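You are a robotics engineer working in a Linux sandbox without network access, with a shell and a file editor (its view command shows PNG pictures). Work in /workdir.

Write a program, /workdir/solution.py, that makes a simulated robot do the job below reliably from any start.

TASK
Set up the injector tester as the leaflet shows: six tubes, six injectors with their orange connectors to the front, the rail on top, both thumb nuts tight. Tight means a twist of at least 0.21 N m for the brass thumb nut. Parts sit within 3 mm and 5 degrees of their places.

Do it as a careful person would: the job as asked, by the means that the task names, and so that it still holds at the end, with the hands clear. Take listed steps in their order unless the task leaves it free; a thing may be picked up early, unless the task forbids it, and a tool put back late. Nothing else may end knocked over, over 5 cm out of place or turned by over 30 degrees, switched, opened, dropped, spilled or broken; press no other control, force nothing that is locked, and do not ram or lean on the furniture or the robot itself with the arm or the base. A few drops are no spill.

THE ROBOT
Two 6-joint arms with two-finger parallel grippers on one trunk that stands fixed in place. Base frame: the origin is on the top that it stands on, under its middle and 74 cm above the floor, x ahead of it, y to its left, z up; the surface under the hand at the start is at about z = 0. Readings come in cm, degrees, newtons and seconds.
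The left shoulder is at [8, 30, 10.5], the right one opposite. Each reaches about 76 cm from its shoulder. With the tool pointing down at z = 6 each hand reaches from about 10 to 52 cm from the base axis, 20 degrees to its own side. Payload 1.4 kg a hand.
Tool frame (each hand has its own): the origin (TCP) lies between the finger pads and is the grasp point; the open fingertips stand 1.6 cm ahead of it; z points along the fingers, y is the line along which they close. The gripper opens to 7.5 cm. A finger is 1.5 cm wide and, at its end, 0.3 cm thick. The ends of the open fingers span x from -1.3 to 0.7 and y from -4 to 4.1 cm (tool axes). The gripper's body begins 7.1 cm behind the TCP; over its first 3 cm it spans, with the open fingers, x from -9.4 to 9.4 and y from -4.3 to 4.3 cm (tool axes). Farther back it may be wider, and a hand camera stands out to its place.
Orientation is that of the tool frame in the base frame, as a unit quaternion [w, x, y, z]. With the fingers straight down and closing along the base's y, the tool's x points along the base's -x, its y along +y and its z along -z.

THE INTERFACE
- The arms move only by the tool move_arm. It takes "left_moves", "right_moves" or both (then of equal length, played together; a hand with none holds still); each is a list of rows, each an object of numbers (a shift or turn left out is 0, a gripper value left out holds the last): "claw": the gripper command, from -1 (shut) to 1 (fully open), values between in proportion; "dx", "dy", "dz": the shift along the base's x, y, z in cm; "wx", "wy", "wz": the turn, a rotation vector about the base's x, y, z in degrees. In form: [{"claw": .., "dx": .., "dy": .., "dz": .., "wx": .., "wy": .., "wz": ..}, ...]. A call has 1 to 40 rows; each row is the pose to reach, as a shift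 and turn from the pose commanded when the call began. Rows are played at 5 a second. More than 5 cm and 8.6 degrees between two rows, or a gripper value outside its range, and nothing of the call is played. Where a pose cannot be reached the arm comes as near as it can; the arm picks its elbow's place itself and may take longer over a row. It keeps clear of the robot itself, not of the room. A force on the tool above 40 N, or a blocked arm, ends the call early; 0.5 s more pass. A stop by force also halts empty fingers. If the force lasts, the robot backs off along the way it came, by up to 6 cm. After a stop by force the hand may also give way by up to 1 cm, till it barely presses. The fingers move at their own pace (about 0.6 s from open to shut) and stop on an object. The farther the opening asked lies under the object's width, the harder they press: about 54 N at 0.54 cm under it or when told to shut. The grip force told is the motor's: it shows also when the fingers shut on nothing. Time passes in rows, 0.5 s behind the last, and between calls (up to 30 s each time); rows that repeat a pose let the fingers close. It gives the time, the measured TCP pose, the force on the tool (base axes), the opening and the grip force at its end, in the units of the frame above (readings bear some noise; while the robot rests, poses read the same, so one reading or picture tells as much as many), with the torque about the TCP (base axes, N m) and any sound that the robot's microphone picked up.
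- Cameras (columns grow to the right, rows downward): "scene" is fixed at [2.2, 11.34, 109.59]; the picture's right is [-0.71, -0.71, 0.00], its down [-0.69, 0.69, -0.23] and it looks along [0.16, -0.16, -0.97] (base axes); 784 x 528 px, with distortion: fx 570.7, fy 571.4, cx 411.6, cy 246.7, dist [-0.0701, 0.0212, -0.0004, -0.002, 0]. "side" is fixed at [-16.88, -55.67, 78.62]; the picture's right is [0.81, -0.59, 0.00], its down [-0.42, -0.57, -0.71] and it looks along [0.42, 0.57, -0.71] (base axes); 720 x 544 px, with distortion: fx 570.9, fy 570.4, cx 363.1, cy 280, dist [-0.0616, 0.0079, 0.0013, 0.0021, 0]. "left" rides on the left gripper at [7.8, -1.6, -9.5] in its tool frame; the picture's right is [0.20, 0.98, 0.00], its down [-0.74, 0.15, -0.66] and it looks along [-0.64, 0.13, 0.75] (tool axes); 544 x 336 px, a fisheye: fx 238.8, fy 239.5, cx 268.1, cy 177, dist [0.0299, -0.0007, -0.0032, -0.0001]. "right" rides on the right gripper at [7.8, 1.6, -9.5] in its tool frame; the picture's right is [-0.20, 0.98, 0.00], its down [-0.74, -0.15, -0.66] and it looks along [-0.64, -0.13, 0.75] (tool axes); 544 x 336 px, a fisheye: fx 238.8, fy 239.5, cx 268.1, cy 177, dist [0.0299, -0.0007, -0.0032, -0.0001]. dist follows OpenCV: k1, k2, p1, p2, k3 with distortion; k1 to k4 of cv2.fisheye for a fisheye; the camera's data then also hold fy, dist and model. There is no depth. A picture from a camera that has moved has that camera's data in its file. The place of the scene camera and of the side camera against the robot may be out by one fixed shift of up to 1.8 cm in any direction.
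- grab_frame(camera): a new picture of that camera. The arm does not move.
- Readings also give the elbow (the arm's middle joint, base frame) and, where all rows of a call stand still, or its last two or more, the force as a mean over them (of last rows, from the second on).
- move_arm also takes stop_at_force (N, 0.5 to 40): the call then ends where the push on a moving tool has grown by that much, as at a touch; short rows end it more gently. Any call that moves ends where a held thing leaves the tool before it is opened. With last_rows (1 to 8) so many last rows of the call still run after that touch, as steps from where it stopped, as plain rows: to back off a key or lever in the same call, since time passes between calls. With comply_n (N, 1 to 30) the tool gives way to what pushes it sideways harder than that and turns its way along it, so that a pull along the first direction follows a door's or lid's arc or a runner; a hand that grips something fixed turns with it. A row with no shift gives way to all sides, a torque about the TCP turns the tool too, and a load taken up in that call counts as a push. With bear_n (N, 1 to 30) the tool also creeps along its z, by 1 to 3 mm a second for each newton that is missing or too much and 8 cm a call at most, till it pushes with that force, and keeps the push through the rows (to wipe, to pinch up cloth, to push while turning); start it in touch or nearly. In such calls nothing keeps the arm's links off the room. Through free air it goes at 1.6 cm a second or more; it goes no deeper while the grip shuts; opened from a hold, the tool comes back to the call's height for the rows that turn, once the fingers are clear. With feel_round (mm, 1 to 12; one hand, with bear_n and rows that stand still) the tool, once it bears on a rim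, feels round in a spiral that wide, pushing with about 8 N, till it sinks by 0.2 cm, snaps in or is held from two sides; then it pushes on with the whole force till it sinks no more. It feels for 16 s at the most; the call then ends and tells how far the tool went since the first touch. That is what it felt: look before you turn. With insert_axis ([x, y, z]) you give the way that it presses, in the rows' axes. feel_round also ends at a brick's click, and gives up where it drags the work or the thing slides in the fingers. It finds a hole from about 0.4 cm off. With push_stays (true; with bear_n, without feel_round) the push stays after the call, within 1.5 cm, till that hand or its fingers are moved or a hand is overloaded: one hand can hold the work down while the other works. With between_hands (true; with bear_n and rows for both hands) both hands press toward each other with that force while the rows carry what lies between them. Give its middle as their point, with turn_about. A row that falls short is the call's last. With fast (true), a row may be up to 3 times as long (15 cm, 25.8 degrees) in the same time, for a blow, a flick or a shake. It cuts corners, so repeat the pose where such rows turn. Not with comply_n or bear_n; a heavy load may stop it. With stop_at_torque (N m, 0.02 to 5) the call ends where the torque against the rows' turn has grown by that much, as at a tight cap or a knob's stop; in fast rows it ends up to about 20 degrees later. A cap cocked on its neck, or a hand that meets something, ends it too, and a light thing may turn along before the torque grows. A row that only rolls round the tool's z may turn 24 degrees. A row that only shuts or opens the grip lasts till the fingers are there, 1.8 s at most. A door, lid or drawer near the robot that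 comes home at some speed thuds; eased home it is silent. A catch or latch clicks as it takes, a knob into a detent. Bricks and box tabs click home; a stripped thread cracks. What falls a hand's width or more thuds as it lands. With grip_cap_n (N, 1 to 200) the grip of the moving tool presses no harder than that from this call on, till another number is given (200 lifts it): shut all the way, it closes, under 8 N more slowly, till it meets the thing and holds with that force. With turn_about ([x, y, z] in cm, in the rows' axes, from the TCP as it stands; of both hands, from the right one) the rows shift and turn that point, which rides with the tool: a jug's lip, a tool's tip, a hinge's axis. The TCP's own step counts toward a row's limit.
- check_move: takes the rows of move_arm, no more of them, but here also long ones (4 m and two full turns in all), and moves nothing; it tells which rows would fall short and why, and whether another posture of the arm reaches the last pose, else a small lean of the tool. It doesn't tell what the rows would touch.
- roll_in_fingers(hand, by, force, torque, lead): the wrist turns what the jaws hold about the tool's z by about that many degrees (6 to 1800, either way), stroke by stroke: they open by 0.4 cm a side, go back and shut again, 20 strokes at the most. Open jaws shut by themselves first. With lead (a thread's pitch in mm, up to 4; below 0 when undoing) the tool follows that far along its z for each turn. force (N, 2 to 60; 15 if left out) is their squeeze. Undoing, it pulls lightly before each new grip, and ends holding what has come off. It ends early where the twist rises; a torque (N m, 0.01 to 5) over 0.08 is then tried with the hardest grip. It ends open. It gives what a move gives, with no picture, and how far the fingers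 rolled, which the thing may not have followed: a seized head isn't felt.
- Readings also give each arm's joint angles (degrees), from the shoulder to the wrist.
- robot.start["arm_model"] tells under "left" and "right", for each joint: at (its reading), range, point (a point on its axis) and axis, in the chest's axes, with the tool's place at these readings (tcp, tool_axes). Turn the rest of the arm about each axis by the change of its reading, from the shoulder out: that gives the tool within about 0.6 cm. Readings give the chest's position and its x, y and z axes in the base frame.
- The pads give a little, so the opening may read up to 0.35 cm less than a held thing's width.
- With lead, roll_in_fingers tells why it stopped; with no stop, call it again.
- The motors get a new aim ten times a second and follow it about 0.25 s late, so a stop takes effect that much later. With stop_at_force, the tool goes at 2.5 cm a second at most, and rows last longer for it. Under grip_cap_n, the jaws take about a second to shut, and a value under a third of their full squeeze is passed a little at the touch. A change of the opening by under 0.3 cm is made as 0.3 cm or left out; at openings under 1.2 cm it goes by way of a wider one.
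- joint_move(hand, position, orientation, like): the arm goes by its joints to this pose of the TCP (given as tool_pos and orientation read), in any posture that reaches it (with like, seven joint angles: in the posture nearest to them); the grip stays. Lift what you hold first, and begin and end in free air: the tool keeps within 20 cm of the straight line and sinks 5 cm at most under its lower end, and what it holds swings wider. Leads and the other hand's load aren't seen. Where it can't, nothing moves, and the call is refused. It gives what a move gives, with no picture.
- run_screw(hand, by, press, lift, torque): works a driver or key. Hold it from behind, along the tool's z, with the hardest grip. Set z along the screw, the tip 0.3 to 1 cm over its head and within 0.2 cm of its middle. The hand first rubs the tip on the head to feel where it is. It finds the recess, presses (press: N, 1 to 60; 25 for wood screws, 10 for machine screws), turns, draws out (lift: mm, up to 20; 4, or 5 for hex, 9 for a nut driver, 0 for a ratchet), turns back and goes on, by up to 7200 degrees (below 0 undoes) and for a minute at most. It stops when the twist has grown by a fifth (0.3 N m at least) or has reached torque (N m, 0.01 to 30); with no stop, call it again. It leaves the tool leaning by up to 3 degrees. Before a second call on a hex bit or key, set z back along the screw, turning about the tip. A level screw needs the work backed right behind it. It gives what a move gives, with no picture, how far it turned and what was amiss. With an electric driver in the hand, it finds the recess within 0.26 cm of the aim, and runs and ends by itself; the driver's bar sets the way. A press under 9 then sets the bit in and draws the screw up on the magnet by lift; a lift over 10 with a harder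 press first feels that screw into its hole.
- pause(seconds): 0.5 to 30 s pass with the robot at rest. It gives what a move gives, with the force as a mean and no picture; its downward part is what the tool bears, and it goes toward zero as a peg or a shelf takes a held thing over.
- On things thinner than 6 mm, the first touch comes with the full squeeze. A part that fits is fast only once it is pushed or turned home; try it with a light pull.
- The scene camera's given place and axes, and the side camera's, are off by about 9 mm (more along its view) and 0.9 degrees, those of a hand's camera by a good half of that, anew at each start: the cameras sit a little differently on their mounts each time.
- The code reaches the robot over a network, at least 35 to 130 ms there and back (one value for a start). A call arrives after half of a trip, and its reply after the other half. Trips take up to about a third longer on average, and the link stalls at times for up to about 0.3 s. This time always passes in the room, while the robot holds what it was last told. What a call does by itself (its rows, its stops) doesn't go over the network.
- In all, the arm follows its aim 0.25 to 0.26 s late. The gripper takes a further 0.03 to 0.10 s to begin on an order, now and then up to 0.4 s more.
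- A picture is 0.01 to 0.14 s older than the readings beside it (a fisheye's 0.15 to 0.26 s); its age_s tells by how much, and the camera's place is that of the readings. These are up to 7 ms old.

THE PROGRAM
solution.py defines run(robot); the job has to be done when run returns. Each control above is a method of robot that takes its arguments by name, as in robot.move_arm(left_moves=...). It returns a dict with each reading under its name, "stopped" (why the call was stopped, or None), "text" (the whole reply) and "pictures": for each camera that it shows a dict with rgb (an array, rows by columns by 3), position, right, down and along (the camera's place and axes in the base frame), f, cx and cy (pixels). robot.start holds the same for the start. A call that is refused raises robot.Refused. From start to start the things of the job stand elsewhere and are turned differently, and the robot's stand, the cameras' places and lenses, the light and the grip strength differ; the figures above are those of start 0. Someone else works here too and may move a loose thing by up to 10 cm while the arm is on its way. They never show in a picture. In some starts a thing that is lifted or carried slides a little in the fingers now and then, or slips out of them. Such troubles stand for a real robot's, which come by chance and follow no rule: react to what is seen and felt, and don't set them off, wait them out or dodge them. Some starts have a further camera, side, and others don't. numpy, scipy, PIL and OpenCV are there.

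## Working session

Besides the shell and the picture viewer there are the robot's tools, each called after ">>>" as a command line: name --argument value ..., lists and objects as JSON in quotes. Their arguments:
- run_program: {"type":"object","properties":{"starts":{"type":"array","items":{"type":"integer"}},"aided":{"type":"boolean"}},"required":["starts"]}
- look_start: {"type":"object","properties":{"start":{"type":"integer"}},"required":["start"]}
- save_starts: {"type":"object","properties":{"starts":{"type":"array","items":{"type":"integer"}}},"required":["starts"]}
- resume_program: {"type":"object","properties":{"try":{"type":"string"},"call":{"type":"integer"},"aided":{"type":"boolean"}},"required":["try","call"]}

Start 0 reads:
time_s: 0.0
left_tool_pos: [39.68, 29.74, 13.59]
left_orientation: [-0.002, -0.002, 1.0, -0.002]
left_wrist_force: [0.4, 0.1, 0.2]
left_wrist_torque: [0.0, -0.02, 0.01]
left_gripper_width: 7.51
left_grasp_force: 0.0
left_joint angles: [0.2, 25.0, 0.0, 71.5, 83.7, 89.8, 0.5]
left_elbow: [19.19, 29.9, 34.41]
right_tool_pos: [39.86, -29.78, 13.77]
right_orientation: [0.002, 0.004, 1.0, 0.002]
right_wrist_force: [-0.3, -0.4, -0.9]
right_wrist_torque: [0.05, 0.01, 0.0]
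right_gripper_width: 7.51
right_grasp_force: 0.1
right_joint angles: [0.2, 25.1, 0.0, 70.9, 83.8, 89.8, 0.6]
right_elbow: [19.2, -29.89, 34.4]
chest position: [-0.02, 0.01, 10.5]
chest axes: [[1.0, 0.0, 0.0], [0.0, 1.0, 0.0], [0.0, 0.0, 1.0]]
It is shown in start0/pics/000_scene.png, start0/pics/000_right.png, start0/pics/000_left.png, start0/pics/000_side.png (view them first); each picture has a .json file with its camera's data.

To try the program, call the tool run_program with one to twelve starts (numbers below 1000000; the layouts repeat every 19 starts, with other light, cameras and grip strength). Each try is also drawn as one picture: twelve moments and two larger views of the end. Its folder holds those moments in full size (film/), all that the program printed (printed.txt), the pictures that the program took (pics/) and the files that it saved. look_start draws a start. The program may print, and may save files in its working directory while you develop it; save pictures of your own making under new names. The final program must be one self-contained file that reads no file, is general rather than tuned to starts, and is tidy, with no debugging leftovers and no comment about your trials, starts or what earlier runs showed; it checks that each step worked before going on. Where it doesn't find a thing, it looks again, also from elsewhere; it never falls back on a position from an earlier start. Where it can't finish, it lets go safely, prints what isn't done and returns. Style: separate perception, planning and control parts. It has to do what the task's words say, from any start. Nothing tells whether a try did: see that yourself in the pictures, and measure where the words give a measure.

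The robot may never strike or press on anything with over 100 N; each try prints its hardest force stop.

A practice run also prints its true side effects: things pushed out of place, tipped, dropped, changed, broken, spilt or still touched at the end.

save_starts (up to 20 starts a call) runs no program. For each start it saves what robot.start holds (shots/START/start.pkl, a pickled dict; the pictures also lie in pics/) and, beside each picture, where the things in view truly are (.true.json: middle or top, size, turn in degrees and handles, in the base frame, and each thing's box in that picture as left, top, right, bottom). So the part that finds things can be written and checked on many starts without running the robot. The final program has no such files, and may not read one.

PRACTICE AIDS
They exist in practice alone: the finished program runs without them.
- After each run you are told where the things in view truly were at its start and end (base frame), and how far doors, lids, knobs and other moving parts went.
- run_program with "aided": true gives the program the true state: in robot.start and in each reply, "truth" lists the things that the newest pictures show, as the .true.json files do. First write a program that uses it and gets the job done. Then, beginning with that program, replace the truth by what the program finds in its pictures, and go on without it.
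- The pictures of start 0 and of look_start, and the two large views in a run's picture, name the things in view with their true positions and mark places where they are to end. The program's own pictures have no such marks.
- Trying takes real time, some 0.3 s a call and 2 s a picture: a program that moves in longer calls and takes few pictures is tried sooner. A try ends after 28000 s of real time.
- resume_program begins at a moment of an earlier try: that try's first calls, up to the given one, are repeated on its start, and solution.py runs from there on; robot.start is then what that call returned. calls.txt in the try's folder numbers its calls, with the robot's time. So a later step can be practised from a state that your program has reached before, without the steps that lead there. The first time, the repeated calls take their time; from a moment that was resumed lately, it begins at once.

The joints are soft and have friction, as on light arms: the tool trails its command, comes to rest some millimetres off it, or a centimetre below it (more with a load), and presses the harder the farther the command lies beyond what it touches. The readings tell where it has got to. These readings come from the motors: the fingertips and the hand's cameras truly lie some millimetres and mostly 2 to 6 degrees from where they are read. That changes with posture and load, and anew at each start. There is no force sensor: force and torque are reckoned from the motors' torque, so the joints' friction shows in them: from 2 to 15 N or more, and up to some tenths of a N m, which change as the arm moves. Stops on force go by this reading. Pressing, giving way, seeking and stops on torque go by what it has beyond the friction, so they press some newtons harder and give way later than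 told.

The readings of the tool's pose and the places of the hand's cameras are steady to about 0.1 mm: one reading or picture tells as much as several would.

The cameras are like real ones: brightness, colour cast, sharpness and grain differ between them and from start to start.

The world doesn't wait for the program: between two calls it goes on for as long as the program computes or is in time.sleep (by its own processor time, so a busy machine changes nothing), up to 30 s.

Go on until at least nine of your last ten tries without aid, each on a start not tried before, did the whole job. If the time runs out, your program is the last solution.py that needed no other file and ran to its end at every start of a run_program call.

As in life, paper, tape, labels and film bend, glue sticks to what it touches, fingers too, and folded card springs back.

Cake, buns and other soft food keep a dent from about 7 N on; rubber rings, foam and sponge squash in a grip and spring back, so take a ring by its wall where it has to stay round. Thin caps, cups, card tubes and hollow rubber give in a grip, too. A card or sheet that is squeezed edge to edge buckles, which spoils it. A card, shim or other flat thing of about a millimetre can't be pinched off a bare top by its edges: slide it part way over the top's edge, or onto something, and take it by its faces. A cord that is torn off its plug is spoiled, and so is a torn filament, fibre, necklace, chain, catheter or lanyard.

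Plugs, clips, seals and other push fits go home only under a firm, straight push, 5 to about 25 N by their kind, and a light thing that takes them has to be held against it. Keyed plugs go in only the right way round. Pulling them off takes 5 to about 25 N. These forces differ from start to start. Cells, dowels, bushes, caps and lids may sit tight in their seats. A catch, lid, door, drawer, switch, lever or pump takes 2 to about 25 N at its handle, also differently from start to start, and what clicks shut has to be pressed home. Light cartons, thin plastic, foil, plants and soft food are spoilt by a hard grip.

```bash
cd /workdir; ls -laR . | head -50; for f in start0/pics/*.json; do echo $f; cat $f; echo; done; nproc; free -g; python3 -c "import cv2, scipy, numpy, sys; print(cv2.__version__, scipy.__version__, numpy.__version__, sys.version)"
```

```text
.:
total 16
drwxr-xr-x  4 agent agent 4096 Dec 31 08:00 .
drwxr-xr-x 22 root  root  4096 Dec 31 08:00 ..
drwxr-xr-x  2 agent agent 4096 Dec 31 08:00 pics
drwxr-xr-x  3 agent agent 4096 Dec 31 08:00 start0

./pics:
total 8
drwxr-xr-x 2 agent agent 4096 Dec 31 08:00 .
drwxr-xr-x 4 agent agent 4096 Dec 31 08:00 ..

./start0:
total 12
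drwxr-xr-x 3 agent agent 4096 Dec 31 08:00 .
drwxr-xr-x 4 agent agent 4096 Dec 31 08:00 ..
drwxr-xr-x 2 agent agent 4096 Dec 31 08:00 pics

./start0/pics:
total 1732
drwxr-xr-x 2 agent agent   4096 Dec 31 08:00 .
drwxr-xr-x 3 agent agent   4096 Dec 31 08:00 ..
-rw-r--r-- 1 agent agent    274 Jan  1  1970 000_left.json
-rw-r--r-- 1 agent agent 245669 Jan  1  1970 000_left.png
-rw-r--r-- 1 agent agent    270 Jan  1  1970 000_right.json
-rw-r--r-- 1 agent agent 289256 Jan  1  1970 000_right.png
-rw-r--r-- 1 agent agent    271 Jan  1  1970 000_scene.json
-rw-r--r-- 1 agent agent 559313 Jan  1  1970 000_scene.png
-rw-r--r-- 1 agent agent    275 Jan  1  1970 000_side.json
-rw-r--r-- 1 agent agent 649634 Jan  1  1970 000_side.png
start0/pics/000_left.json
{"position": [31.99, 28.13, 23.13], "right": [-0.2063, 0.9785, -0.0052], "down": [0.7399, 0.1594, 0.6534], "along": [0.6403, 0.1311, -0.7569], "f": 238.8, "cx": 268.1, "cy": 177.0, "fy": 239.5, "dist": [0.0299, -0.0007, -0.0032, -0.0001], "model": "fisheye", "age_s": 0.162}
start0/pics/000_right.json
{"position": [32.21, -28.1, 23.21], "right": [0.21, 0.9777, 0.0024], "down": [0.735, -0.1595, 0.659], "along": [0.6446, -0.1367, -0.7521], "f": 238.8, "cx": 268.1, "cy": 177.0, "fy": 239.5, "dist": [0.0299, -0.0007, -0.0032, -0.0001], "model": "fisheye", "age_s": 0.206}
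start0/pics/000_scene.json
{"position": [2.2, 11.34, 109.59], "right": [-0.707, -0.7072, 0.0], "down": [-0.6881, 0.6879, -0.231], "along": [0.1634, -0.1633, -0.973], "f": 570.7, "cx": 411.6, "cy": 246.7, "fy": 571.4, "dist": [-0.0701, 0.0212, -0.0004, -0.002, 0], "model": "radial", "age_s": 0.074}
start0/pics/000_side.json
{"position": [-16.88, -55.67, 78.62], "right": [0.8071, -0.5904, 0.0], "down": [-0.4172, -0.5703, -0.7076], "along": [0.4178, 0.5711, -0.7066], "f": 570.9, "cx": 363.1, "cy": 280.0, "fy": 570.4, "dist": [-0.0616, 0.0079, 0.0013, 0.0021, 0], "model": "radial", "age_s": 0.069}
2
               total        used        free      shared  buff/cache   available
Mem:               3           0           3           0           0           3
Swap:              0           0           0
4.12.0 1.16.1 2.3.5 3.13.15 (main, Aug  5 2026, 12:25:43) [GCC 15.3.0]
```

View /workdir/start0/pics/000_scene.png

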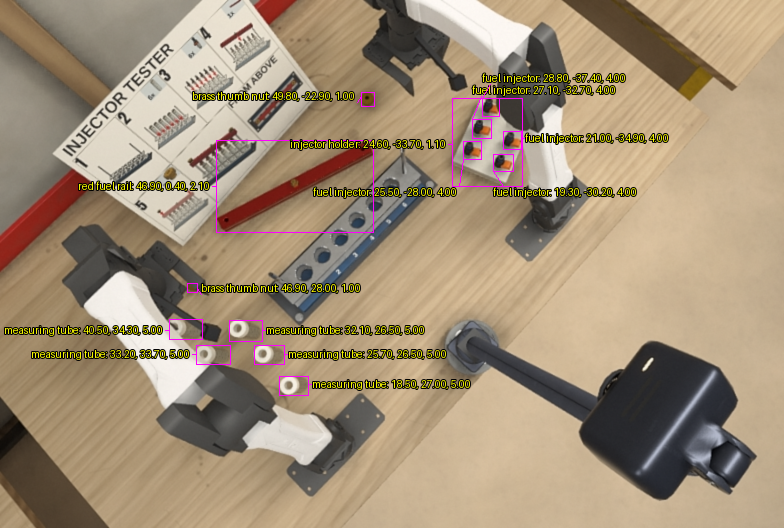

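View /workdir/start0/pics/000_side.png

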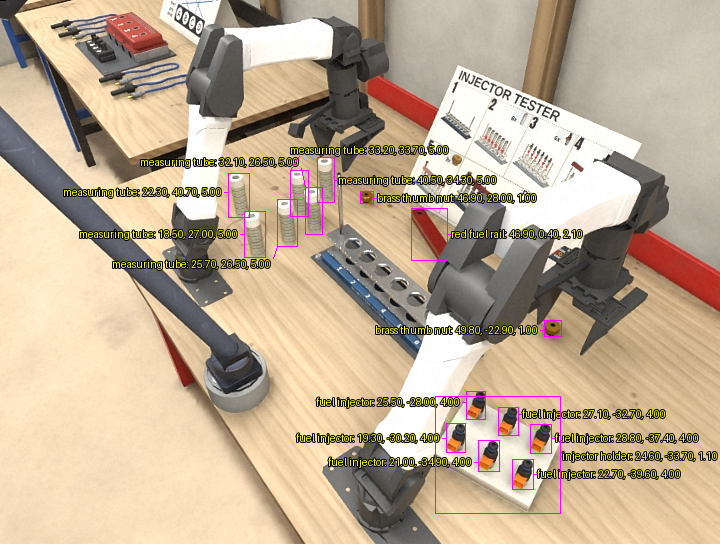

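View /workdir/start0/pics/000_left.png

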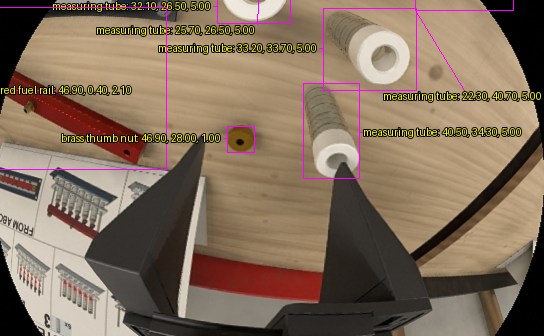

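View /workdir/start0/pics/000_right.png

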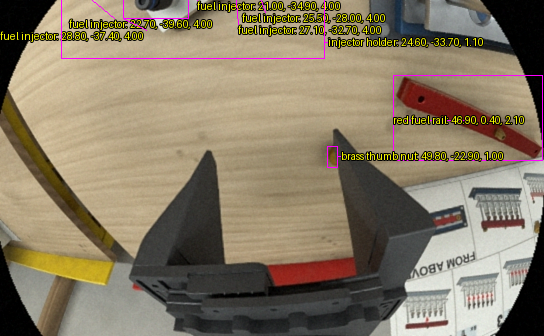

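>>> save_starts --starts '[0,1,2,3,4,5,6,7,8,9,10,11,12,13,14,15,16,17,18]'

```text
shots/0: start.pkl, pics/000_scene.true.json, pics/000_right.true.json, pics/000_left.true.json, pics/000_side.true.json
shots/1: start.pkl, pics/000_scene.true.json, pics/000_right.true.json, pics/000_left.true.json, pics/000_side.true.json
shots/2: start.pkl, pics/000_scene.true.json, pics/000_right.true.json, pics/000_left.true.json, pics/000_side.true.json
shots/3: start.pkl, pics/000_scene.true.json, pics/000_right.true.json, pics/000_left.true.json, pics/000_side.true.json
shots/4: start.pkl, pics/000_scene.true.json, pics/000_right.true.json, pics/000_left.true.json, pics/000_side.true.json
shots/5: start.pkl, pics/000_scene.true.json, pics/000_right.true.json, pics/000_left.true.json, pics/000_side.true.json
shots/6: start.pkl, pics/000_scene.true.json, pics/000_right.true.json, pics/000_left.true.json, pics/000_side.true.json
shots/7: start.pkl, pics/000_scene.true.json, pics/000_right.true.json, pics/000_left.true.json, pics/000_side.true.json
shots/8: start.pkl, pics/000_scene.true.json, pics/000_right.true.json, pics/000_left.true.json, pics/000_side.true.json
shots/9: start.pkl, pics/000_scene.true.json, pics/000_right.true.json, pics/000_left.true.json, pics/000_side.true.json
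shots/10: start.pkl, pics/000_scene.true.json, pics/000_right.true.json, pics/000_left.true.json, pics/000_side.true.json
shots/11: start.pkl, pics/000_scene.true.json, pics/000_right.true.json, pics/000_left.true.json, pics/000_side.true.json
shots/12: start.pkl, pics/000_scene.true.json, pics/000_right.true.json, pics/000_left.true.json, pics/000_side.true.json
shots/13: start.pkl, pics/000_scene.true.json, pics/000_right.true.json, pics/000_left.true.json, pics/000_side.true.json
shots/14: start.pkl, pics/000_scene.true.json, pics/000_right.true.json, pics/000_left.true.json, pics/000_side.true.json
shots/15: start.pkl, pics/000_scene.true.json, pics/000_right.true.json, pics/000_left.true.json, pics/000_side.true.json
shots/16: start.pkl, pics/000_scene.true.json, pics/000_right.true.json, pics/000_left.true.json, pics/000_side.true.json
shots/17: start.pkl, pics/000_scene.true.json, pics/000_right.true.json, pics/000_left.true.json, pics/000_side.true.json
shots/18: start.pkl, pics/000_scene.true.json, pics/000_right.true.json, pics/000_left.true.json, pics/000_side.true.json
```

```bash
cd /workdir; ls -R shots/0 shots/1; cat shots/0/pics/000_scene.true.json; echo; python3 -c "
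import pickle
d=pickle.load(open('shots/0/start.pkl','rb'))
for k,v in d.items():
    if k=='pictures':
        for c,p in v.items():
            print(c,{a:(b if a!='rgb' else b.shape) for a,b in p.items()})
    else: print(k,repr(v))
"
```

```text
shots/0:
pics
start.pkl

shots/0/pics:
000_left.json
000_left.png
000_left.true.json
000_right.json
000_right.png
000_right.true.json
000_scene.json
000_scene.png
000_scene.true.json
000_side.json
000_side.png
000_side.true.json

shots/1:
pics
start.pkl

shots/1/pics:
000_left.json
000_left.png
000_left.true.json
000_right.json
000_right.png
000_right.true.json
000_scene.json
000_scene.png
000_scene.true.json
000_side.json
000_side.png
000_side.true.json
{"time_s": 0.0, "things": [{"name": "measuring tube", "centre": [25.7, 26.5, 5.0], "size": [3.0, 3.0, 10.0], "yaw": 5.0, "tilt": 0, "foot_top_z": [0.0, 10.0], "box": [254, 345, 284, 364]}, {"name": "fuel injector", "centre": [19.3, -30.2, 4.0], "size": [1.9, 3.4, 6.8], "yaw": -70.0, "tilt": 0, "foot_top_z": [0.6, 7.4], "box": [493, 154, 513, 171]}, {"name": "measuring tube", "centre": [18.5, 27.0, 5.0], "size": [3.0, 3.0, 10.0], "yaw": -117.0, "tilt": 0, "foot_top_z": [0.0, 10.0], "box": [279, 376, 308, 395]}, {"name": "fuel injector", "centre": [21.0, -34.9, 4.0], "size": [1.9, 3.4, 6.8], "yaw": -70.0, "tilt": 0, "foot_top_z": [0.6, 7.4], "box": [503, 131, 521, 149]}, {"name": "measuring tube", "centre": [22.3, 40.7, 5.0], "size": [3.0, 3.0, 10.0], "yaw": -124.0, "tilt": 0, "foot_top_z": [0.0, 10.0]}, {"name": "fuel injector", "centre": [22.7, -39.6, 4.0], "size": [1.9, 3.4, 6.8], "yaw": -70.0, "tilt": 0, "foot_top_z": [0.6, 7.4]}, {"name": "measuring tube", "centre": [32.1, 26.5, 5.0], "size": [3.0, 3.0, 10.0], "yaw": -86.0, "tilt": 0, "foot_top_z": [0.0, 10.0], "box": [229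, 320, 262, 341]}, {"name": "fuel injector", "centre": [25.5, -28.0, 4.0], "size": [1.9, 3.4, 6.8], "yaw": -70.0, "tilt": 0, "foot_top_z": [0.6, 7.4], "box": [463, 141, 481, 159]}, {"name": "measuring tube", "centre": [33.2, 33.7, 5.0], "size": [3.0, 3.0, 10.0], "yaw": 93.0, "tilt": 0, "foot_top_z": [0.0, 10.0], "box": [196, 345, 230, 364]}, {"name": "fuel injector", "centre": [27.1, -32.7, 4.0], "size": [1.9, 3.4, 6.8], "yaw": -70.0, "tilt": 0, "foot_top_z": [0.6, 7.4], "box": [472, 119, 491, 138]}, {"name": "measuring tube", "centre": [40.5, 34.3, 5.0], "size": [3.0, 3.0, 10.0], "yaw": -102.0, "tilt": 0, "foot_top_z": [0.0, 10.0], "box": [169, 319, 202, 339]}, {"name": "fuel injector", "centre": [28.8, -37.4, 4.0], "size": [1.9, 3.4, 6.8], "yaw": -70.0, "tilt": 0, "foot_top_z": [0.6, 7.4], "box": [482, 98, 499, 116]}, {"name": "red fuel rail", "centre": [46.9, 0.4, 2.1], "size": [33.6, 2.6, 4.1], "yaw": -108.0, "tilt": 0, "foot_top_z": [0.0, 4.1], "box": [216, 140, 373, 232]}, {"name": "brass thumb nut", "centre": [46.9, 28.0, 1.0], "size": [2.8, 2.8, 1.9], "yaw": 69.0, "tilt": 0, "foot_top_z": [0.0, 1.9], "box": [187, 283, 197, 292]}, {"name": "brass thumb nut", "centre": [49.8, -22.9, 1.0], "size": [2.8, 2.8, 1.9], "yaw": -113.0, "tilt": 0, "foot_top_z": [0.0, 1.9], "box": [361, 92, 374, 106]}, {"name": "injector holder", "centre": [24.6, -33.7, 1.1], "size": [15.0, 11.5, 2.2], "yaw": -70.0, "tilt": 0, "foot_top_z": [0.0, 2.2], "box": [452, 98, 522, 186]}]}
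stopped None
text 'time_s: 0.0\nleft_tool_pos: [39.68, 29.74, 13.59]\nleft_orientation: [-0.002, -0.002, 1.0, -0.002]\nleft_wrist_force: [0.4, 0.1, 0.2]\nleft_wrist_torque: [0.0, -0.02, 0.01]\nleft_gripper_width: 7.51\nleft_grasp_force: 0.0\nleft_joint angles: [0.2, 25.0, 0.0, 71.5, 83.7, 89.8, 0.5]\nleft_elbow: [19.19, 29.9, 34.41]\nright_tool_pos: [39.86, -29.78, 13.77]\nright_orientation: [0.002, 0.004, 1.0, 0.002]\nright_wrist_force: [-0.3, -0.4, -0.9]\nright_wrist_torque: [0.05, 0.01, 0.0]\nright_gripper_width: 7.51\nright_grasp_force: 0.1\nright_joint angles: [0.2, 25.1, 0.0, 70.9, 83.8, 89.8, 0.6]\nright_elbow: [19.2, -29.89, 34.4]\nchest position: [-0.02, 0.01, 10.5]\nchest axes: [[1.0, 0.0, 0.0], [0.0, 1.0, 0.0], [0.0, 0.0, 1.0]]'
time_s 0.0
left_tool_pos [39.68, 29.74, 13.59]
left_orientation [-0.002, -0.002, 1.0, -0.002]
left_wrist_force [0.4, 0.1, 0.2]
left_wrist_torque [0.0, -0.02, 0.01]
left_gripper_width 7.51
left_grasp_force 0.0
left_joint angles [0.2, 25.0, 0.0, 71.5, 83.7, 89.8, 0.5]
left_elbow [19.19, 29.9, 34.41]
right_tool_pos [39.86, -29.78, 13.77]
right_orientation [0.002, 0.004, 1.0, 0.002]
right_wrist_force [-0.3, -0.4, -0.9]
right_wrist_torque [0.05, 0.01, 0.0]
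right_gripper_width 7.51
right_grasp_force 0.1
right_joint angles [0.2, 25.1, 0.0, 70.9, 83.8, 89.8, 0.6]
right_elbow [19.2, -29.89, 34.4]
chest position [-0.02, 0.01, 10.5]
chest axes [[1.0, 0.0, 0.0], [0.0, 1.0, 0.0], [0.0, 0.0, 1.0]]
scene {'position': array([  2.2 ,  11.34, 109.59]), 'right': array([-0.707 , -0.7072,  0.    ]), 'down': array([-0.6881,  0.6879, -0.231 ]), 'along': array([ 0.1634, -0.1633, -0.973 ]), 'f': 570.7, 'cx': 411.6, 'cy': 246.7, 'fy': 571.4, 'dist': array([-0.0701,  0.0212, -0.0004, -0.002 ,  0.    ]), 'model': 'radial', 'age_s': 0.074, 'rgb': (528, 784, 3)}
right {'position': array([ 32.21, -28.1 ,  23.21]), 'right': array([0.21  , 0.9777, 0.0024]), 'down': array([ 0.735 , -0.1595,  0.659 ]), 'along': array([ 0.6446, -0.1367, -0.7521]), 'f': 238.8, 'cx': 268.1, 'cy': 177.0, 'fy': 239.5, 'dist': array([ 0.0299, -0.0007, -0.0032, -0.0001]), 'model': 'fisheye', 'age_s': 0.206, 'rgb': (336, 544, 3)}
left {'position': array([31.99, 28.13, 23.13]), 'right': array([-0.2063,  0.9785, -0.0052]), 'down': array([0.7399, 0.1594, 0.6534]), 'along': array([ 0.6403,  0.1311, -0.7569]), 'f': 238.8, 'cx': 268.1, 'cy': 177.0, 'fy': 239.5, 'dist': array([ 0.0299, -0.0007, -0.0032, -0.0001]), 'model': 'fisheye', 'age_s': 0.162, 'rgb': (336, 544, 3)}
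side {'position': array([-16.88, -55.67,  78.62]), 'right': array([ 0.8071, -0.5904,  0.    ]), 'down': array([-0.4172, -0.5703, -0.7076]), 'along': array([ 0.4178,  0.5711, -0.7066]), 'f': 570.9, 'cx': 363.1, 'cy': 280.0, 'fy': 570.4, 'dist': array([-0.0616,  0.0079,  0.0013,  0.0021,  0.    ]), 'model': 'radial', 'age_s': 0.069, 'rgb': (544, 720, 3)}
arm_model {'left': {'at': [0.23, 25.0, 0.0, 71.53, 83.68, 89.75, 0.46], 'range': [[-148.0, 173.0], [-88.0, 118.0], [0.0, 0.0], [2.0, 175.0], [-88.0, 88.0], [2.0, 178.0], [-118.0, 118.0]], 'point': [[6.0, 30.0, -4.09], [8.0, 29.99, 0.0], [8.0, 29.99, 0.0], [19.16, 29.94, 23.93], [44.18, 29.84, 27.11], [48.1, 29.83, 19.69], [44.14, 29.83, 16.18]], 'axis': [[0.0, 0.0, -1.0], [0.0041, 1.0, 0.0], [0.0, 0.0, 0.0], [0.0041, 1.0, 0.0], [0.0041, 1.0, 0.0], [1.0, -0.0041, -0.0037], [0.0037, 0.0043, 1.0]], 'slides': [False, False, False, False, False, False, False], 'tcp': [39.69, 29.75, 3.09], 'tool_axes': [[-1.0, -0.004, 0.0037], [-0.004, 1.0, -0.0043], [-0.0037, -0.0043, -1.0]]}, 'right': {'at': [0.21, 25.12, 0.0, 70.9, 83.83, 89.81, 0.59], 'range': [[-148.0, 173.0], [-88.0, 118.0], [0.0, 0.0], [2.0, 175.0], [-88.0, 88.0], [2.0, 178.0], [-118.0, 118.0]], 'point': [[6.0, -30.0, -4.09], [8.0, -29.99, 0.0], [8.0, -29.99, 0.0], [19.21, -29.95, 23.91], [44.2, -29.86, 27.31], [48.17, -29.85, 19.92], [44.23, -29.85, 16.38]], 'axis': [[0.0, 0.0, 1.0], [-0.0037, 1.0, 0.0], [0.0, 0.0, 0.0], [-0.0037, 1.0, 0.0], [-0.0037, 1.0, 0.0], [-1.0, -0.0037, -0.0027], [0.0027, 0.0033, -1.0]], 'slides': [False, False, False, False, False, False, False], 'tcp': [39.87, -29.78, 3.27], 'tool_axes': [[-1.0, 0.0066, -0.0027], [0.0066, 1.0, 0.0033], [0.0027, 0.0033, -1.0]]}}
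```

```bash
cd /workdir; mkdir -p dev v; cat > dev/show0.py <<'E'
import pickle, cv2, numpy as np, json, os
ims=[]
for s in range(19):
    d=pickle.load(open(f'shots/{s}/start.pkl','rb'))
    print(s, {c:(p['rgb'].shape[:2],np.round(p['position'],1).tolist(),p['f']) for c,p in d['pictures'].items()}, d['left_tool_pos'], d['right_tool_pos'], d['chest position'])
    ims.append(cv2.resize(d['pictures']['scene']['rgb'][:,:,::-1],(784,528)))
ims.append(ims[0]*0)
for k in range(0,20,4):
    m=np.vstack([np.hstack(ims[k:k+2]),np.hstack(ims[k+2:k+4])])
    cv2.imwrite(f'v/scenes{k//4}.png',m)
E
python3 dev/show0.py
```

```text
0 {'scene': ((528, 784), [2.2, 11.3, 109.6], 570.7), 'right': ((336, 544), [32.2, -28.1, 23.2], 238.8), 'left': ((336, 544), [32.0, 28.1, 23.1], 238.8), 'side': ((544, 720), [-16.9, -55.7, 78.6], 570.9)} [39.68, 29.74, 13.59] [39.86, -29.78, 13.77] [-0.02, 0.01, 10.5]
1 {'scene': ((528, 784), [1.4, 10.7, 107.8], 599.0), 'right': ((336, 544), [31.9, -28.2, 22.6], 238.8), 'left': ((336, 544), [32.1, 28.2, 22.6], 238.8), 'side': ((544, 720), [19.4, -59.3, 81.3], 540.8)} [39.99, 29.72, 13.13] [39.87, -29.79, 13.11] [0.02, 0.02, 10.51]
2 {'scene': ((528, 784), [23.3, 9.0, 111.8], 567.0), 'right': ((336, 544), [32.1, -28.2, 22.6], 238.8), 'left': ((336, 544), [31.9, 28.1, 22.8], 238.8), 'side': ((544, 720), [-5.6, -56.9, 88.3], 580.9)} [39.66, 29.76, 13.24] [39.68, -29.75, 13.13] [0.01, -0.01, 10.49]
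3 {'scene': ((528, 784), [3.1, -8.7, 106.2], 506.4), 'right': ((336, 544), [32.0, -28.3, 22.7], 238.8), 'left': ((336, 544), [32.0, 28.1, 22.9], 238.8), 'side': ((544, 720), [-1.0, 57.0, 90.4], 569.5)} [39.82, 29.75, 13.39] [39.71, -29.75, 13.17] [-0.01, 0.01, 10.51]
4 {'scene': ((528, 784), [7.9, 15.2, 102.2], 519.7), 'right': ((336, 544), [32.0, -28.3, 22.6], 238.8), 'left': ((336, 544), [32.0, 28.1, 23.1], 238.8), 'side': ((544, 720), [-13.4, -73.6, 112.5], 700.0)} [39.81, 29.73, 13.6] [39.67, -29.73, 13.12] [-0.0, -0.0, 10.51]
5 {'scene': ((528, 784), [4.0, 8.5, 111.4], 546.2), 'right': ((336, 544), [14.7, -48.7, 22.6], 238.8), 'left': ((336, 544), [32.1, 28.1, 20.9], 238.8), 'side': ((544, 720), [-24.5, -57.1, 85.7], 630.1)} [39.92, 29.73, 11.37] [22.46, -50.57, 13.1] [-0.01, -0.01, 10.52]
6 {'scene': ((528, 784), [41.5, 5.8, 108.3], 607.9), 'right': ((336, 544), [32.1, -28.2, 22.6], 238.8), 'left': ((336, 544), [32.1, 28.1, 22.0], 238.8), 'side': ((544, 720), [-27.2, -78.4, 87.6], 700.0)} [39.94, 29.74, 12.5] [39.88, -29.69, 13.12] [0.01, 0.01, 10.49]
7 {'scene': ((528, 784), [43.0, 0.1, 107.7], 568.4), 'right': ((336, 544), [32.2, -28.0, 22.5], 238.8), 'left': ((336, 544), [32.0, 28.1, 22.7], 238.8), 'side': ((544, 720), [-47.8, -100.2, 119.6], 700.0)} [39.89, 29.73, 13.26] [39.89, -29.66, 13.09] [0.02, 0.01, 10.51]
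8 {'scene': ((528, 784), [6.1, 20.0, 104.8], 570.6), 'right': ((336, 544), [32.2, -28.1, 22.6], 238.8), 'left': ((336, 544), [32.1, 28.1, 22.6], 238.8), 'side': ((544, 720), [-19.1, -57.4, 122.9], 700.0)} [39.87, 29.76, 13.17] [39.84, -29.75, 13.1] [-0.0, 0.01, 10.5]
9 {'scene': ((528, 784), [7.3, 12.4, 114.2], 583.3), 'right': ((336, 544), [32.1, -28.0, 22.6], 238.8), 'left': ((336, 544), [8.2, 52.2, 22.0], 238.8), 'side': ((544, 720), [2.9, -43.1, 89.0], 587.4)} [15.87, 53.94, 12.47] [39.9, -29.75, 13.09] [0.0, -0.0, 10.5]
10 {'scene': ((528, 784), [12.3, -8.2, 109.1], 605.4), 'right': ((336, 544), [14.1, -49.4, 22.6], 238.8), 'left': ((336, 544), [32.4, 28.2, 22.2], 238.8), 'side': ((544, 720), [-18.4, -66.0, 120.0], 700.0)} [39.81, 29.73, 13.09] [21.63, -51.02, 13.09] [-0.0, 0.0, 10.49]
11 {'scene': ((528, 784), [41.6, 27.9, 106.7], 479.5), 'right': ((336, 544), [31.9, -28.0, 22.7], 238.8), 'left': ((336, 544), [32.1, 28.2, 22.8], 238.8), 'side': ((544, 720), [-1.6, 79.3, 114.1], 700.0)} [39.88, 29.73, 13.36] [39.71, -29.76, 13.21] [-0.01, -0.02, 10.49]
12 {'scene': ((528, 784), [49.4, 0.7, 108.4], 590.7), 'right': ((336, 544), [31.9, -28.2, 22.6], 238.8), 'left': ((336, 544), [32.0, 28.2, 22.7], 238.8), 'side': ((544, 720), [-31.5, 87.7, 151.5], 700.0)} [39.88, 29.75, 13.16] [39.85, -29.77, 13.11] [0.01, -0.01, 10.52]
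13 {'scene': ((528, 784), [36.3, 11.1, 105.1], 490.9), 'right': ((336, 544), [32.2, -28.0, 21.4], 238.8), 'left': ((336, 544), [32.2, 28.2, 22.2], 238.8), 'side': ((544, 720), [-19.4, 40.9, 87.3], 666.5)} [39.97, 29.78, 12.71] [39.9, -29.69, 11.96] [0.0, 0.01, 10.49]
14 {'scene': ((528, 784), [1.9, -45.8, 108.8], 474.3), 'right': ((336, 544), [32.2, -28.2, 22.6], 238.8), 'left': ((336, 544), [32.0, 28.1, 23.1], 238.8), 'side': ((544, 720), [35.5, 44.6, 90.7], 567.2)} [39.81, 29.73, 13.6] [39.91, -29.79, 13.12] [0.0, -0.0, 10.52]
15 {'scene': ((528, 784), [9.0, 3.9, 108.0], 685.8), 'right': ((336, 544), [32.2, -28.2, 22.6], 238.8), 'left': ((336, 544), [32.0, 28.1, 22.9], 238.8), 'side': ((544, 720), [-5.7, -55.8, 72.1], 562.9)} [39.82, 29.74, 13.42] [39.81, -29.77, 13.1] [0.0, -0.0, 10.49]
16 {'scene': ((528, 784), [10.9, 14.9, 105.0], 498.8), 'right': ((336, 544), [32.2, -28.1, 22.6], 238.8), 'left': ((336, 544), [32.1, 28.1, 22.1], 238.8), 'side': ((544, 720), [-41.0, 68.8, 94.4], 700.0)} [39.94, 29.71, 12.63] [39.81, -29.75, 13.11] [0.02, 0.01, 10.51]
17 {'scene': ((528, 784), [49.8, -34.4, 143.0], 696.4), 'right': ((336, 544), [32.2, -28.2, 22.6], 238.8), 'left': ((336, 544), [32.0, 28.1, 23.1], 238.8), 'side': ((544, 720), [-45.1, -130.0, 106.1], 700.0)} [39.84, 29.73, 13.55] [39.84, -29.77, 13.09] [0.0, 0.0, 10.5]
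18 {'scene': ((528, 784), [26.2, 11.4, 120.3], 551.0), 'right': ((336, 544), [31.8, -28.0, 22.6], 238.8), 'left': ((336, 544), [32.1, 28.2, 22.7], 238.8), 'side': ((544, 720), [-17.7, 111.1, 114.0], 700.0)} [39.89, 29.74, 13.18] [39.73, -29.71, 13.13] [-0.01, 0.01, 10.5]
```

View /workdir/v/scenes0.png

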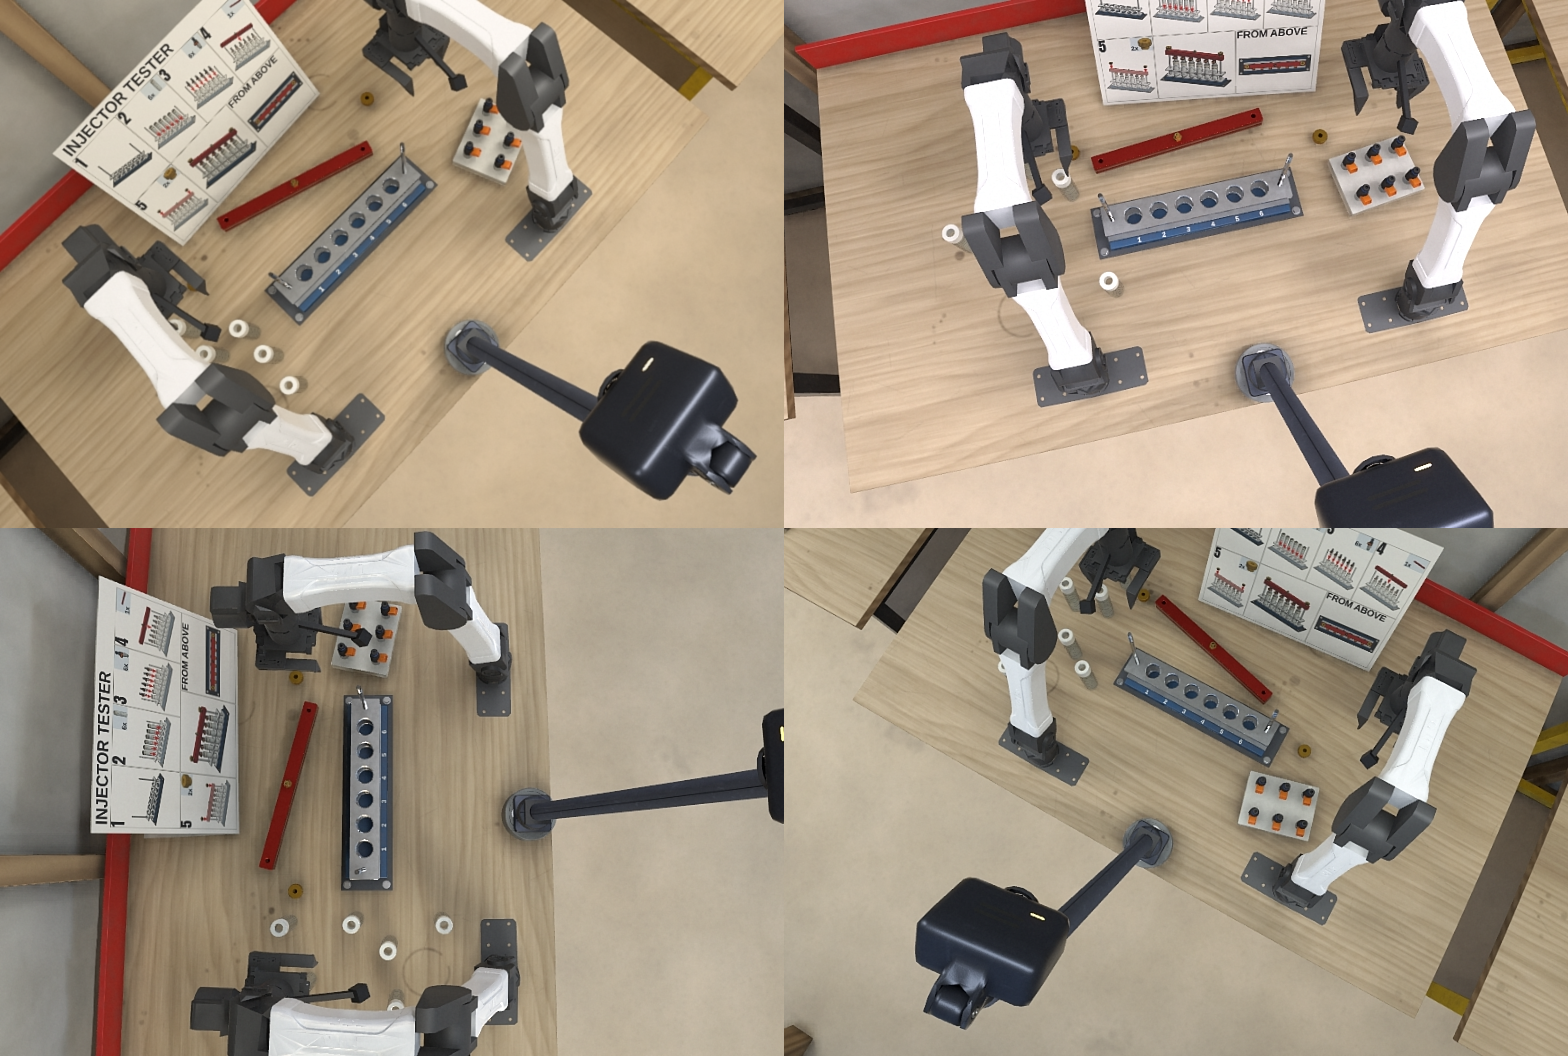

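```bash
cd /workdir; cat > dev/lay.py <<'E'
import json,glob
for s in range(19):
    T={}
    for f in glob.glob(f'shots/{s}/pics/*.true.json'):
        for t in json.load(open(f))['things']:
            T[(t['name'],tuple(t['centre']))]=t
    print('==',s)
    for n in sorted(set(k[0] for k in T)):
        if n=='fuel injector':
            print('  inj yaws',[t['yaw'] for k,t in T.items() if k[0]==n]); continue
        print('  ',n,[(t['centre'][:2]+([t['yaw']] if n in('red fuel rail','injector holder') else [])) for k,t in T.items() if k[0]==n], set(tuple(t['size']) for k,t in T.items() if k[0]==n))
E
python3 dev/lay.py; python3 -c "
import cv2
a=cv2.imread('shots/0/pics/000_scene.png')
b=cv2.imread('shots/2/pics/000_scene.png')
b=cv2.rotate(b[30:380,80:420],cv2.ROTATE_90_CLOCKWISE)
cv2.imwrite('v/leaf.png',cv2.resize(b,None,fx=4,fy=4,interpolation=cv2.INTER_CUBIC))
"
```

```text
== 0
   brass thumb nut [[46.9, 28.0], [49.8, -22.9]] {(2.8, 2.8, 1.9)}
  inj yaws [-70.0, -70.0, -70.0, -70.0, -70.0, -70.0]
   injector holder [[24.6, -33.7, -70.0]] {(15.0, 11.5, 2.2)}
   measuring tube [[25.7, 26.5], [18.5, 27.0], [22.3, 40.7], [32.1, 26.5], [33.2, 33.7], [40.5, 34.3]] {(3.0, 3.0, 10.0)}
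   red fuel rail [[46.9, 0.4, -108.0]] {(33.6, 2.6, 4.1)}
== 1
   brass thumb nut [[48.0, 25.8], [40.9, -21.4]] {(2.8, 2.8, 1.9)}
  inj yaws [-83.0, -83.0, -83.0, -83.0, -83.0, -83.0]
   injector holder [[31.0, -29.7, -83.0]] {(15.0, 11.5, 2.2)}
   measuring tube [[20.3, 22.6], [27.7, 33.5], [15.8, 34.4], [40.2, 27.4], [46.0, 34.2], [34.4, 47.6]] {(3.0, 3.0, 10.0)}
   red fuel rail [[45.9, 5.5, -85.0]] {(33.6, 2.6, 4.1)}
== 2
   brass thumb nut [[45.2, 14.5], [46.0, -28.0]] {(2.8, 2.8, 1.9)}
  inj yaws [-102.0, -102.0, -102.0, -102.0, -102.0, -102.0]
   injector holder [[31.8, -36.6, -102.0]] {(15.0, 11.5, 2.2)}
   measuring tube [[17.1, 20.0], [27.0, 24.4], [25.7, 34.5], [33.5, 19.8], [46.3, 20.5], [42.5, 31.3]] {(3.0, 3.0, 10.0)}
   red fuel rail [[46.8, -6.1, -104.0]] {(33.6, 2.6, 4.1)}
== 3
   brass thumb nut [[47.9, 28.9], [33.2, -19.5]] {(2.8, 2.8, 1.9)}
  inj yaws [-75.0, -75.0, -75.0, -75.0, -75.0, -75.0]
   injector holder [[20.0, -20.0, -75.0]] {(15.0, 11.5, 2.2)}
   measuring tube [[24.3, 28.7], [28.6, 35.4], [17.0, 42.8], [40.8, 34.3], [49.0, 34.3], [38.7, 41.6]] {(3.0, 3.0, 10.0)}
   red fuel rail [[44.1, 8.9, -105.0]] {(33.6, 2.6, 4.1)}
== 4
   brass thumb nut [[50.2, 18.8], [46.9, -24.7]] {(2.8, 2.8, 1.9)}
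  inj yaws [-82.0, -82.0, -82.0, -82.0, -82.0, -82.0]
   injector holder [[28.0, -34.7, -82.0]] {(15.0, 11.5, 2.2)}
   measuring tube [[17.6, 17.1], [20.0, 27.1], [27.5, 26.3], [43.6, 20.2], [34.4, 28.3], [25.5, 20.6]] {(3.0, 3.0, 10.0)}
   red fuel rail [[47.0, -3.7, 105.0]] {(33.6, 2.6, 4.1)}
== 5
   brass thumb nut [[51.5, 25.6], [38.5, -30.4]] {(2.8, 2.8, 1.9)}
  inj yaws [-55.0, -55.0, -55.0, -55.0, -55.0, -55.0]
   injector holder [[24.1, -37.9, -55.0]] {(15.0, 11.5, 2.2)}
   measuring tube [[17.7, 21.0], [23.0, 14.9], [15.3, 30.8], [42.1, 21.1], [26.4, 21.7], [35.6, 25.8]] {(3.0, 3.0, 10.0)}
   red fuel rail [[44.8, 0.6, -97.0]] {(33.6, 2.6, 4.1)}
== 6
   brass thumb nut [[47.2, 29.9], [40.5, -20.9]] {(2.8, 2.8, 1.9)}
  inj yaws [-88.0, -88.0, -88.0, -88.0, -88.0, -88.0]
   injector holder [[28.1, -26.9, -88.0]] {(15.0, 11.5, 2.2)}
   measuring tube [[24.1, 28.8], [21.6, 34.0], [28.9, 46.6], [40.0, 30.4], [47.5, 38.3], [34.1, 36.6]] {(3.0, 3.0, 10.0)}
   red fuel rail [[44.7, 9.0, -98.0]] {(33.6, 2.6, 4.1)}
== 7
   brass thumb nut [[41.5, 36.2], [42.4, -24.8]] {(2.8, 2.8, 1.9)}
  inj yaws [-121.0, -121.0, -121.0, -121.0, -121.0, -121.0]
   injector holder [[26.4, -28.3, -121.0]] {(15.0, 11.5, 2.2)}
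   measuring tube [[20.7, 20.0], [20.6, 25.9], [21.5, 35.3], [27.5, 32.0], [30.4, 39.2], [23.3, 44.6]] {(3.0, 3.0, 10.0)}
   red fuel rail [[45.8, 11.5, -89.0]] {(33.6, 2.6, 4.1)}
== 8
   brass thumb nut [[42.1, 23.2], [46.3, -28.2]] {(2.8, 2.8, 1.9)}
  inj yaws [-99.0, -99.0, -99.0, -99.0, -99.0, -99.0]
   injector holder [[25.0, -35.5, -99.0]] {(15.0, 11.5, 2.2)}
   measuring tube [[19.8, 17.1], [26.1, 22.0], [24.3, 30.7], [33.0, 19.7], [32.6, 26.2], [46.3, 34.1]] {(3.0, 3.0, 10.0)}
   red fuel rail [[43.9, -3.6, 99.0]] {(33.6, 2.6, 4.1)}
== 9
   brass thumb nut [[42.2, 51.4], [40.2, -2.5]] {(2.8, 2.8, 1.9)}
  inj yaws [-93.0, -93.0, -93.0, -93.0, -93.0, -93.0]
   injector holder [[23.2, -10.1, -93.0]] {(15.0, 11.5, 2.2)}
   measuring tube [[23.6, 47.7], [17.3, 57.4], [25.4, 57.7], [33.1, 49.9], [42.9, 56.5], [37.1, 65.2]] {(3.0, 3.0, 10.0)}
   red fuel rail [[46.8, 20.9, -108.0]] {(33.6, 2.6, 4.1)}
== 10
   brass thumb nut [[57.3, 19.7], [50.1, -30.8]] {(2.8, 2.8, 1.9)}
  inj yaws [-76.0, -76.0, -76.0, -76.0, -76.0, -76.0]
   injector holder [[27.5, -40.0, -76.0]] {(15.0, 11.5, 2.2)}
   measuring tube [[20.9, 16.3], [25.8, 25.0], [28.1, 31.9], [31.8, 20.2], [47.7, 25.7], [34.0, 33.7]] {(3.0, 3.0, 10.0)}
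   red fuel rail [[48.7, 2.5, -101.0]] {(33.6, 2.6, 4.1)}
== 11
   brass thumb nut [[47.1, 21.8], [33.3, -30.4]] {(2.8, 2.8, 1.9)}
  inj yaws [-86.0, -86.0, -86.0, -86.0, -86.0, -86.0]
   injector holder [[21.8, -38.5, -86.0]] {(15.0, 11.5, 2.2)}
   measuring tube [[39.6, 15.1], [21.0, 15.6], [26.9, 26.8], [45.2, 15.2], [37.0, 22.0], [25.7, 38.1]] {(3.0, 3.0, 10.0)}
   red fuel rail [[46.4, -8.0, 71.0]] {(33.6, 2.6, 4.1)}
== 12
   brass thumb nut [[55.5, 17.3], [49.0, -9.7]] {(2.8, 2.8, 1.9)}
  inj yaws [-55.0, -55.0, -55.0, -55.0, -55.0, -55.0]
   injector holder [[31.0, -28.9, -55.0]] {(15.0, 11.5, 2.2)}
   measuring tube [[22.8, 33.6], [41.2, 31.2], [30.8, 32.9], [36.2, 29.5], [47.5, 32.1], [26.8, 47.5]] {(3.0, 3.0, 10.0)}
   red fuel rail [[42.7, 3.4, -95.0]] {(33.6, 2.6, 4.1)}
== 13
   brass thumb nut [[38.4, 14.9], [36.6, -28.8]] {(2.8, 2.8, 1.9)}
  inj yaws [-91.0, -91.0, -91.0, -91.0, -91.0, -91.0]
   injector holder [[22.9, -37.2, -91.0]] {(15.0, 11.5, 2.2)}
   measuring tube [[12.4, 9.7], [15.0, 26.0], [31.2, 33.5], [31.8, 12.1], [24.3, 24.9], [22.9, 31.5]] {(3.0, 3.0, 10.0)}
   red fuel rail [[35.1, -8.2, 80.0]] {(33.6, 2.6, 4.1)}
== 14
   brass thumb nut [[51.8, 2.7], [43.9, -52.7]] {(2.8, 2.8, 1.9)}
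  inj yaws [-106.0, -106.0, -106.0, -106.0, -106.0, -106.0]
   leaflet [[62.6, -28.9]] {(42.0, 19.3, 26.5)}
   measuring tube [[21.8, -1.3], [29.1, 2.1], [26.6, 14.4], [43.6, 2.5], [37.7, 3.1], [35.2, 15.8]] {(3.0, 3.0, 10.0)}
   red fuel rail [[43.4, -20.8, -99.0]] {(33.6, 2.6, 4.1)}
== 15
   brass thumb nut [[44.5, 35.5], [48.3, -19.4]] {(2.8, 2.8, 1.9)}
  inj yaws [-95.0, -95.0, -95.0, -95.0, -95.0, -95.0]
   injector holder [[31.6, -28.0, -95.0]] {(15.0, 11.5, 2.2)}
   measuring tube [[42.3, 30.4], [21.5, 25.3], [24.6, 45.9], [28.1, 31.2], [37.6, 37.6], [38.7, 47.5]] {(3.0, 3.0, 10.0)}
   red fuel rail [[46.9, 7.0, 97.0]] {(33.6, 2.6, 4.1)}
== 16
   brass thumb nut [[41.2, 16.0], [39.5, -33.5]] {(2.8, 2.8, 1.9)}
  inj yaws [-112.0, -112.0, -112.0, -112.0, -112.0, -112.0]
   injector holder [[26.8, -33.5, -112.0]] {(15.0, 11.5, 2.2)}
   measuring tube [[17.3, 22.5], [28.5, 26.0], [20.0, 33.9], [42.1, 23.9], [35.1, 25.8], [33.7, 33.2]] {(3.0, 3.0, 10.0)}
   red fuel rail [[50.0, -5.8, -93.0]] {(33.6, 2.6, 4.1)}
== 17
   brass thumb nut [[47.2, 6.4], [47.3, -29.3]] {(2.8, 2.8, 1.9)}
  inj yaws [-75.0, -75.0, -75.0, -75.0, -75.0, -75.0]
   injector holder [[33.5, -40.4, -75.0]] {(15.0, 11.5, 2.2)}
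   measuring tube [[22.0, 10.4], [22.9, 25.8], [16.4, 31.0], [28.3, 18.5], [33.2, 26.8], [49.6, 33.6]] {(3.0, 3.0, 10.0)}
   red fuel rail [[40.3, -4.7, -93.0]] {(33.6, 2.6, 4.1)}
== 18
   brass thumb nut [[43.6, 48.7], [39.6, 6.1]] {(2.8, 2.8, 1.9)}
  inj yaws [-114.0, -114.0, -114.0, -114.0, -114.0, -114.0]
   leaflet [[58.9, 18.2]] {(42.0, 19.3, 26.5)}
   measuring tube [[18.6, 53.1], [23.7, 61.6], [13.1, 58.8], [28.4, 55.2], [38.6, 56.6], [30.3, 72.6]] {(3.0, 3.0, 10.0)}
   red fuel rail [[40.0, 28.3, -72.0]] {(33.6, 2.6, 4.1)}
```

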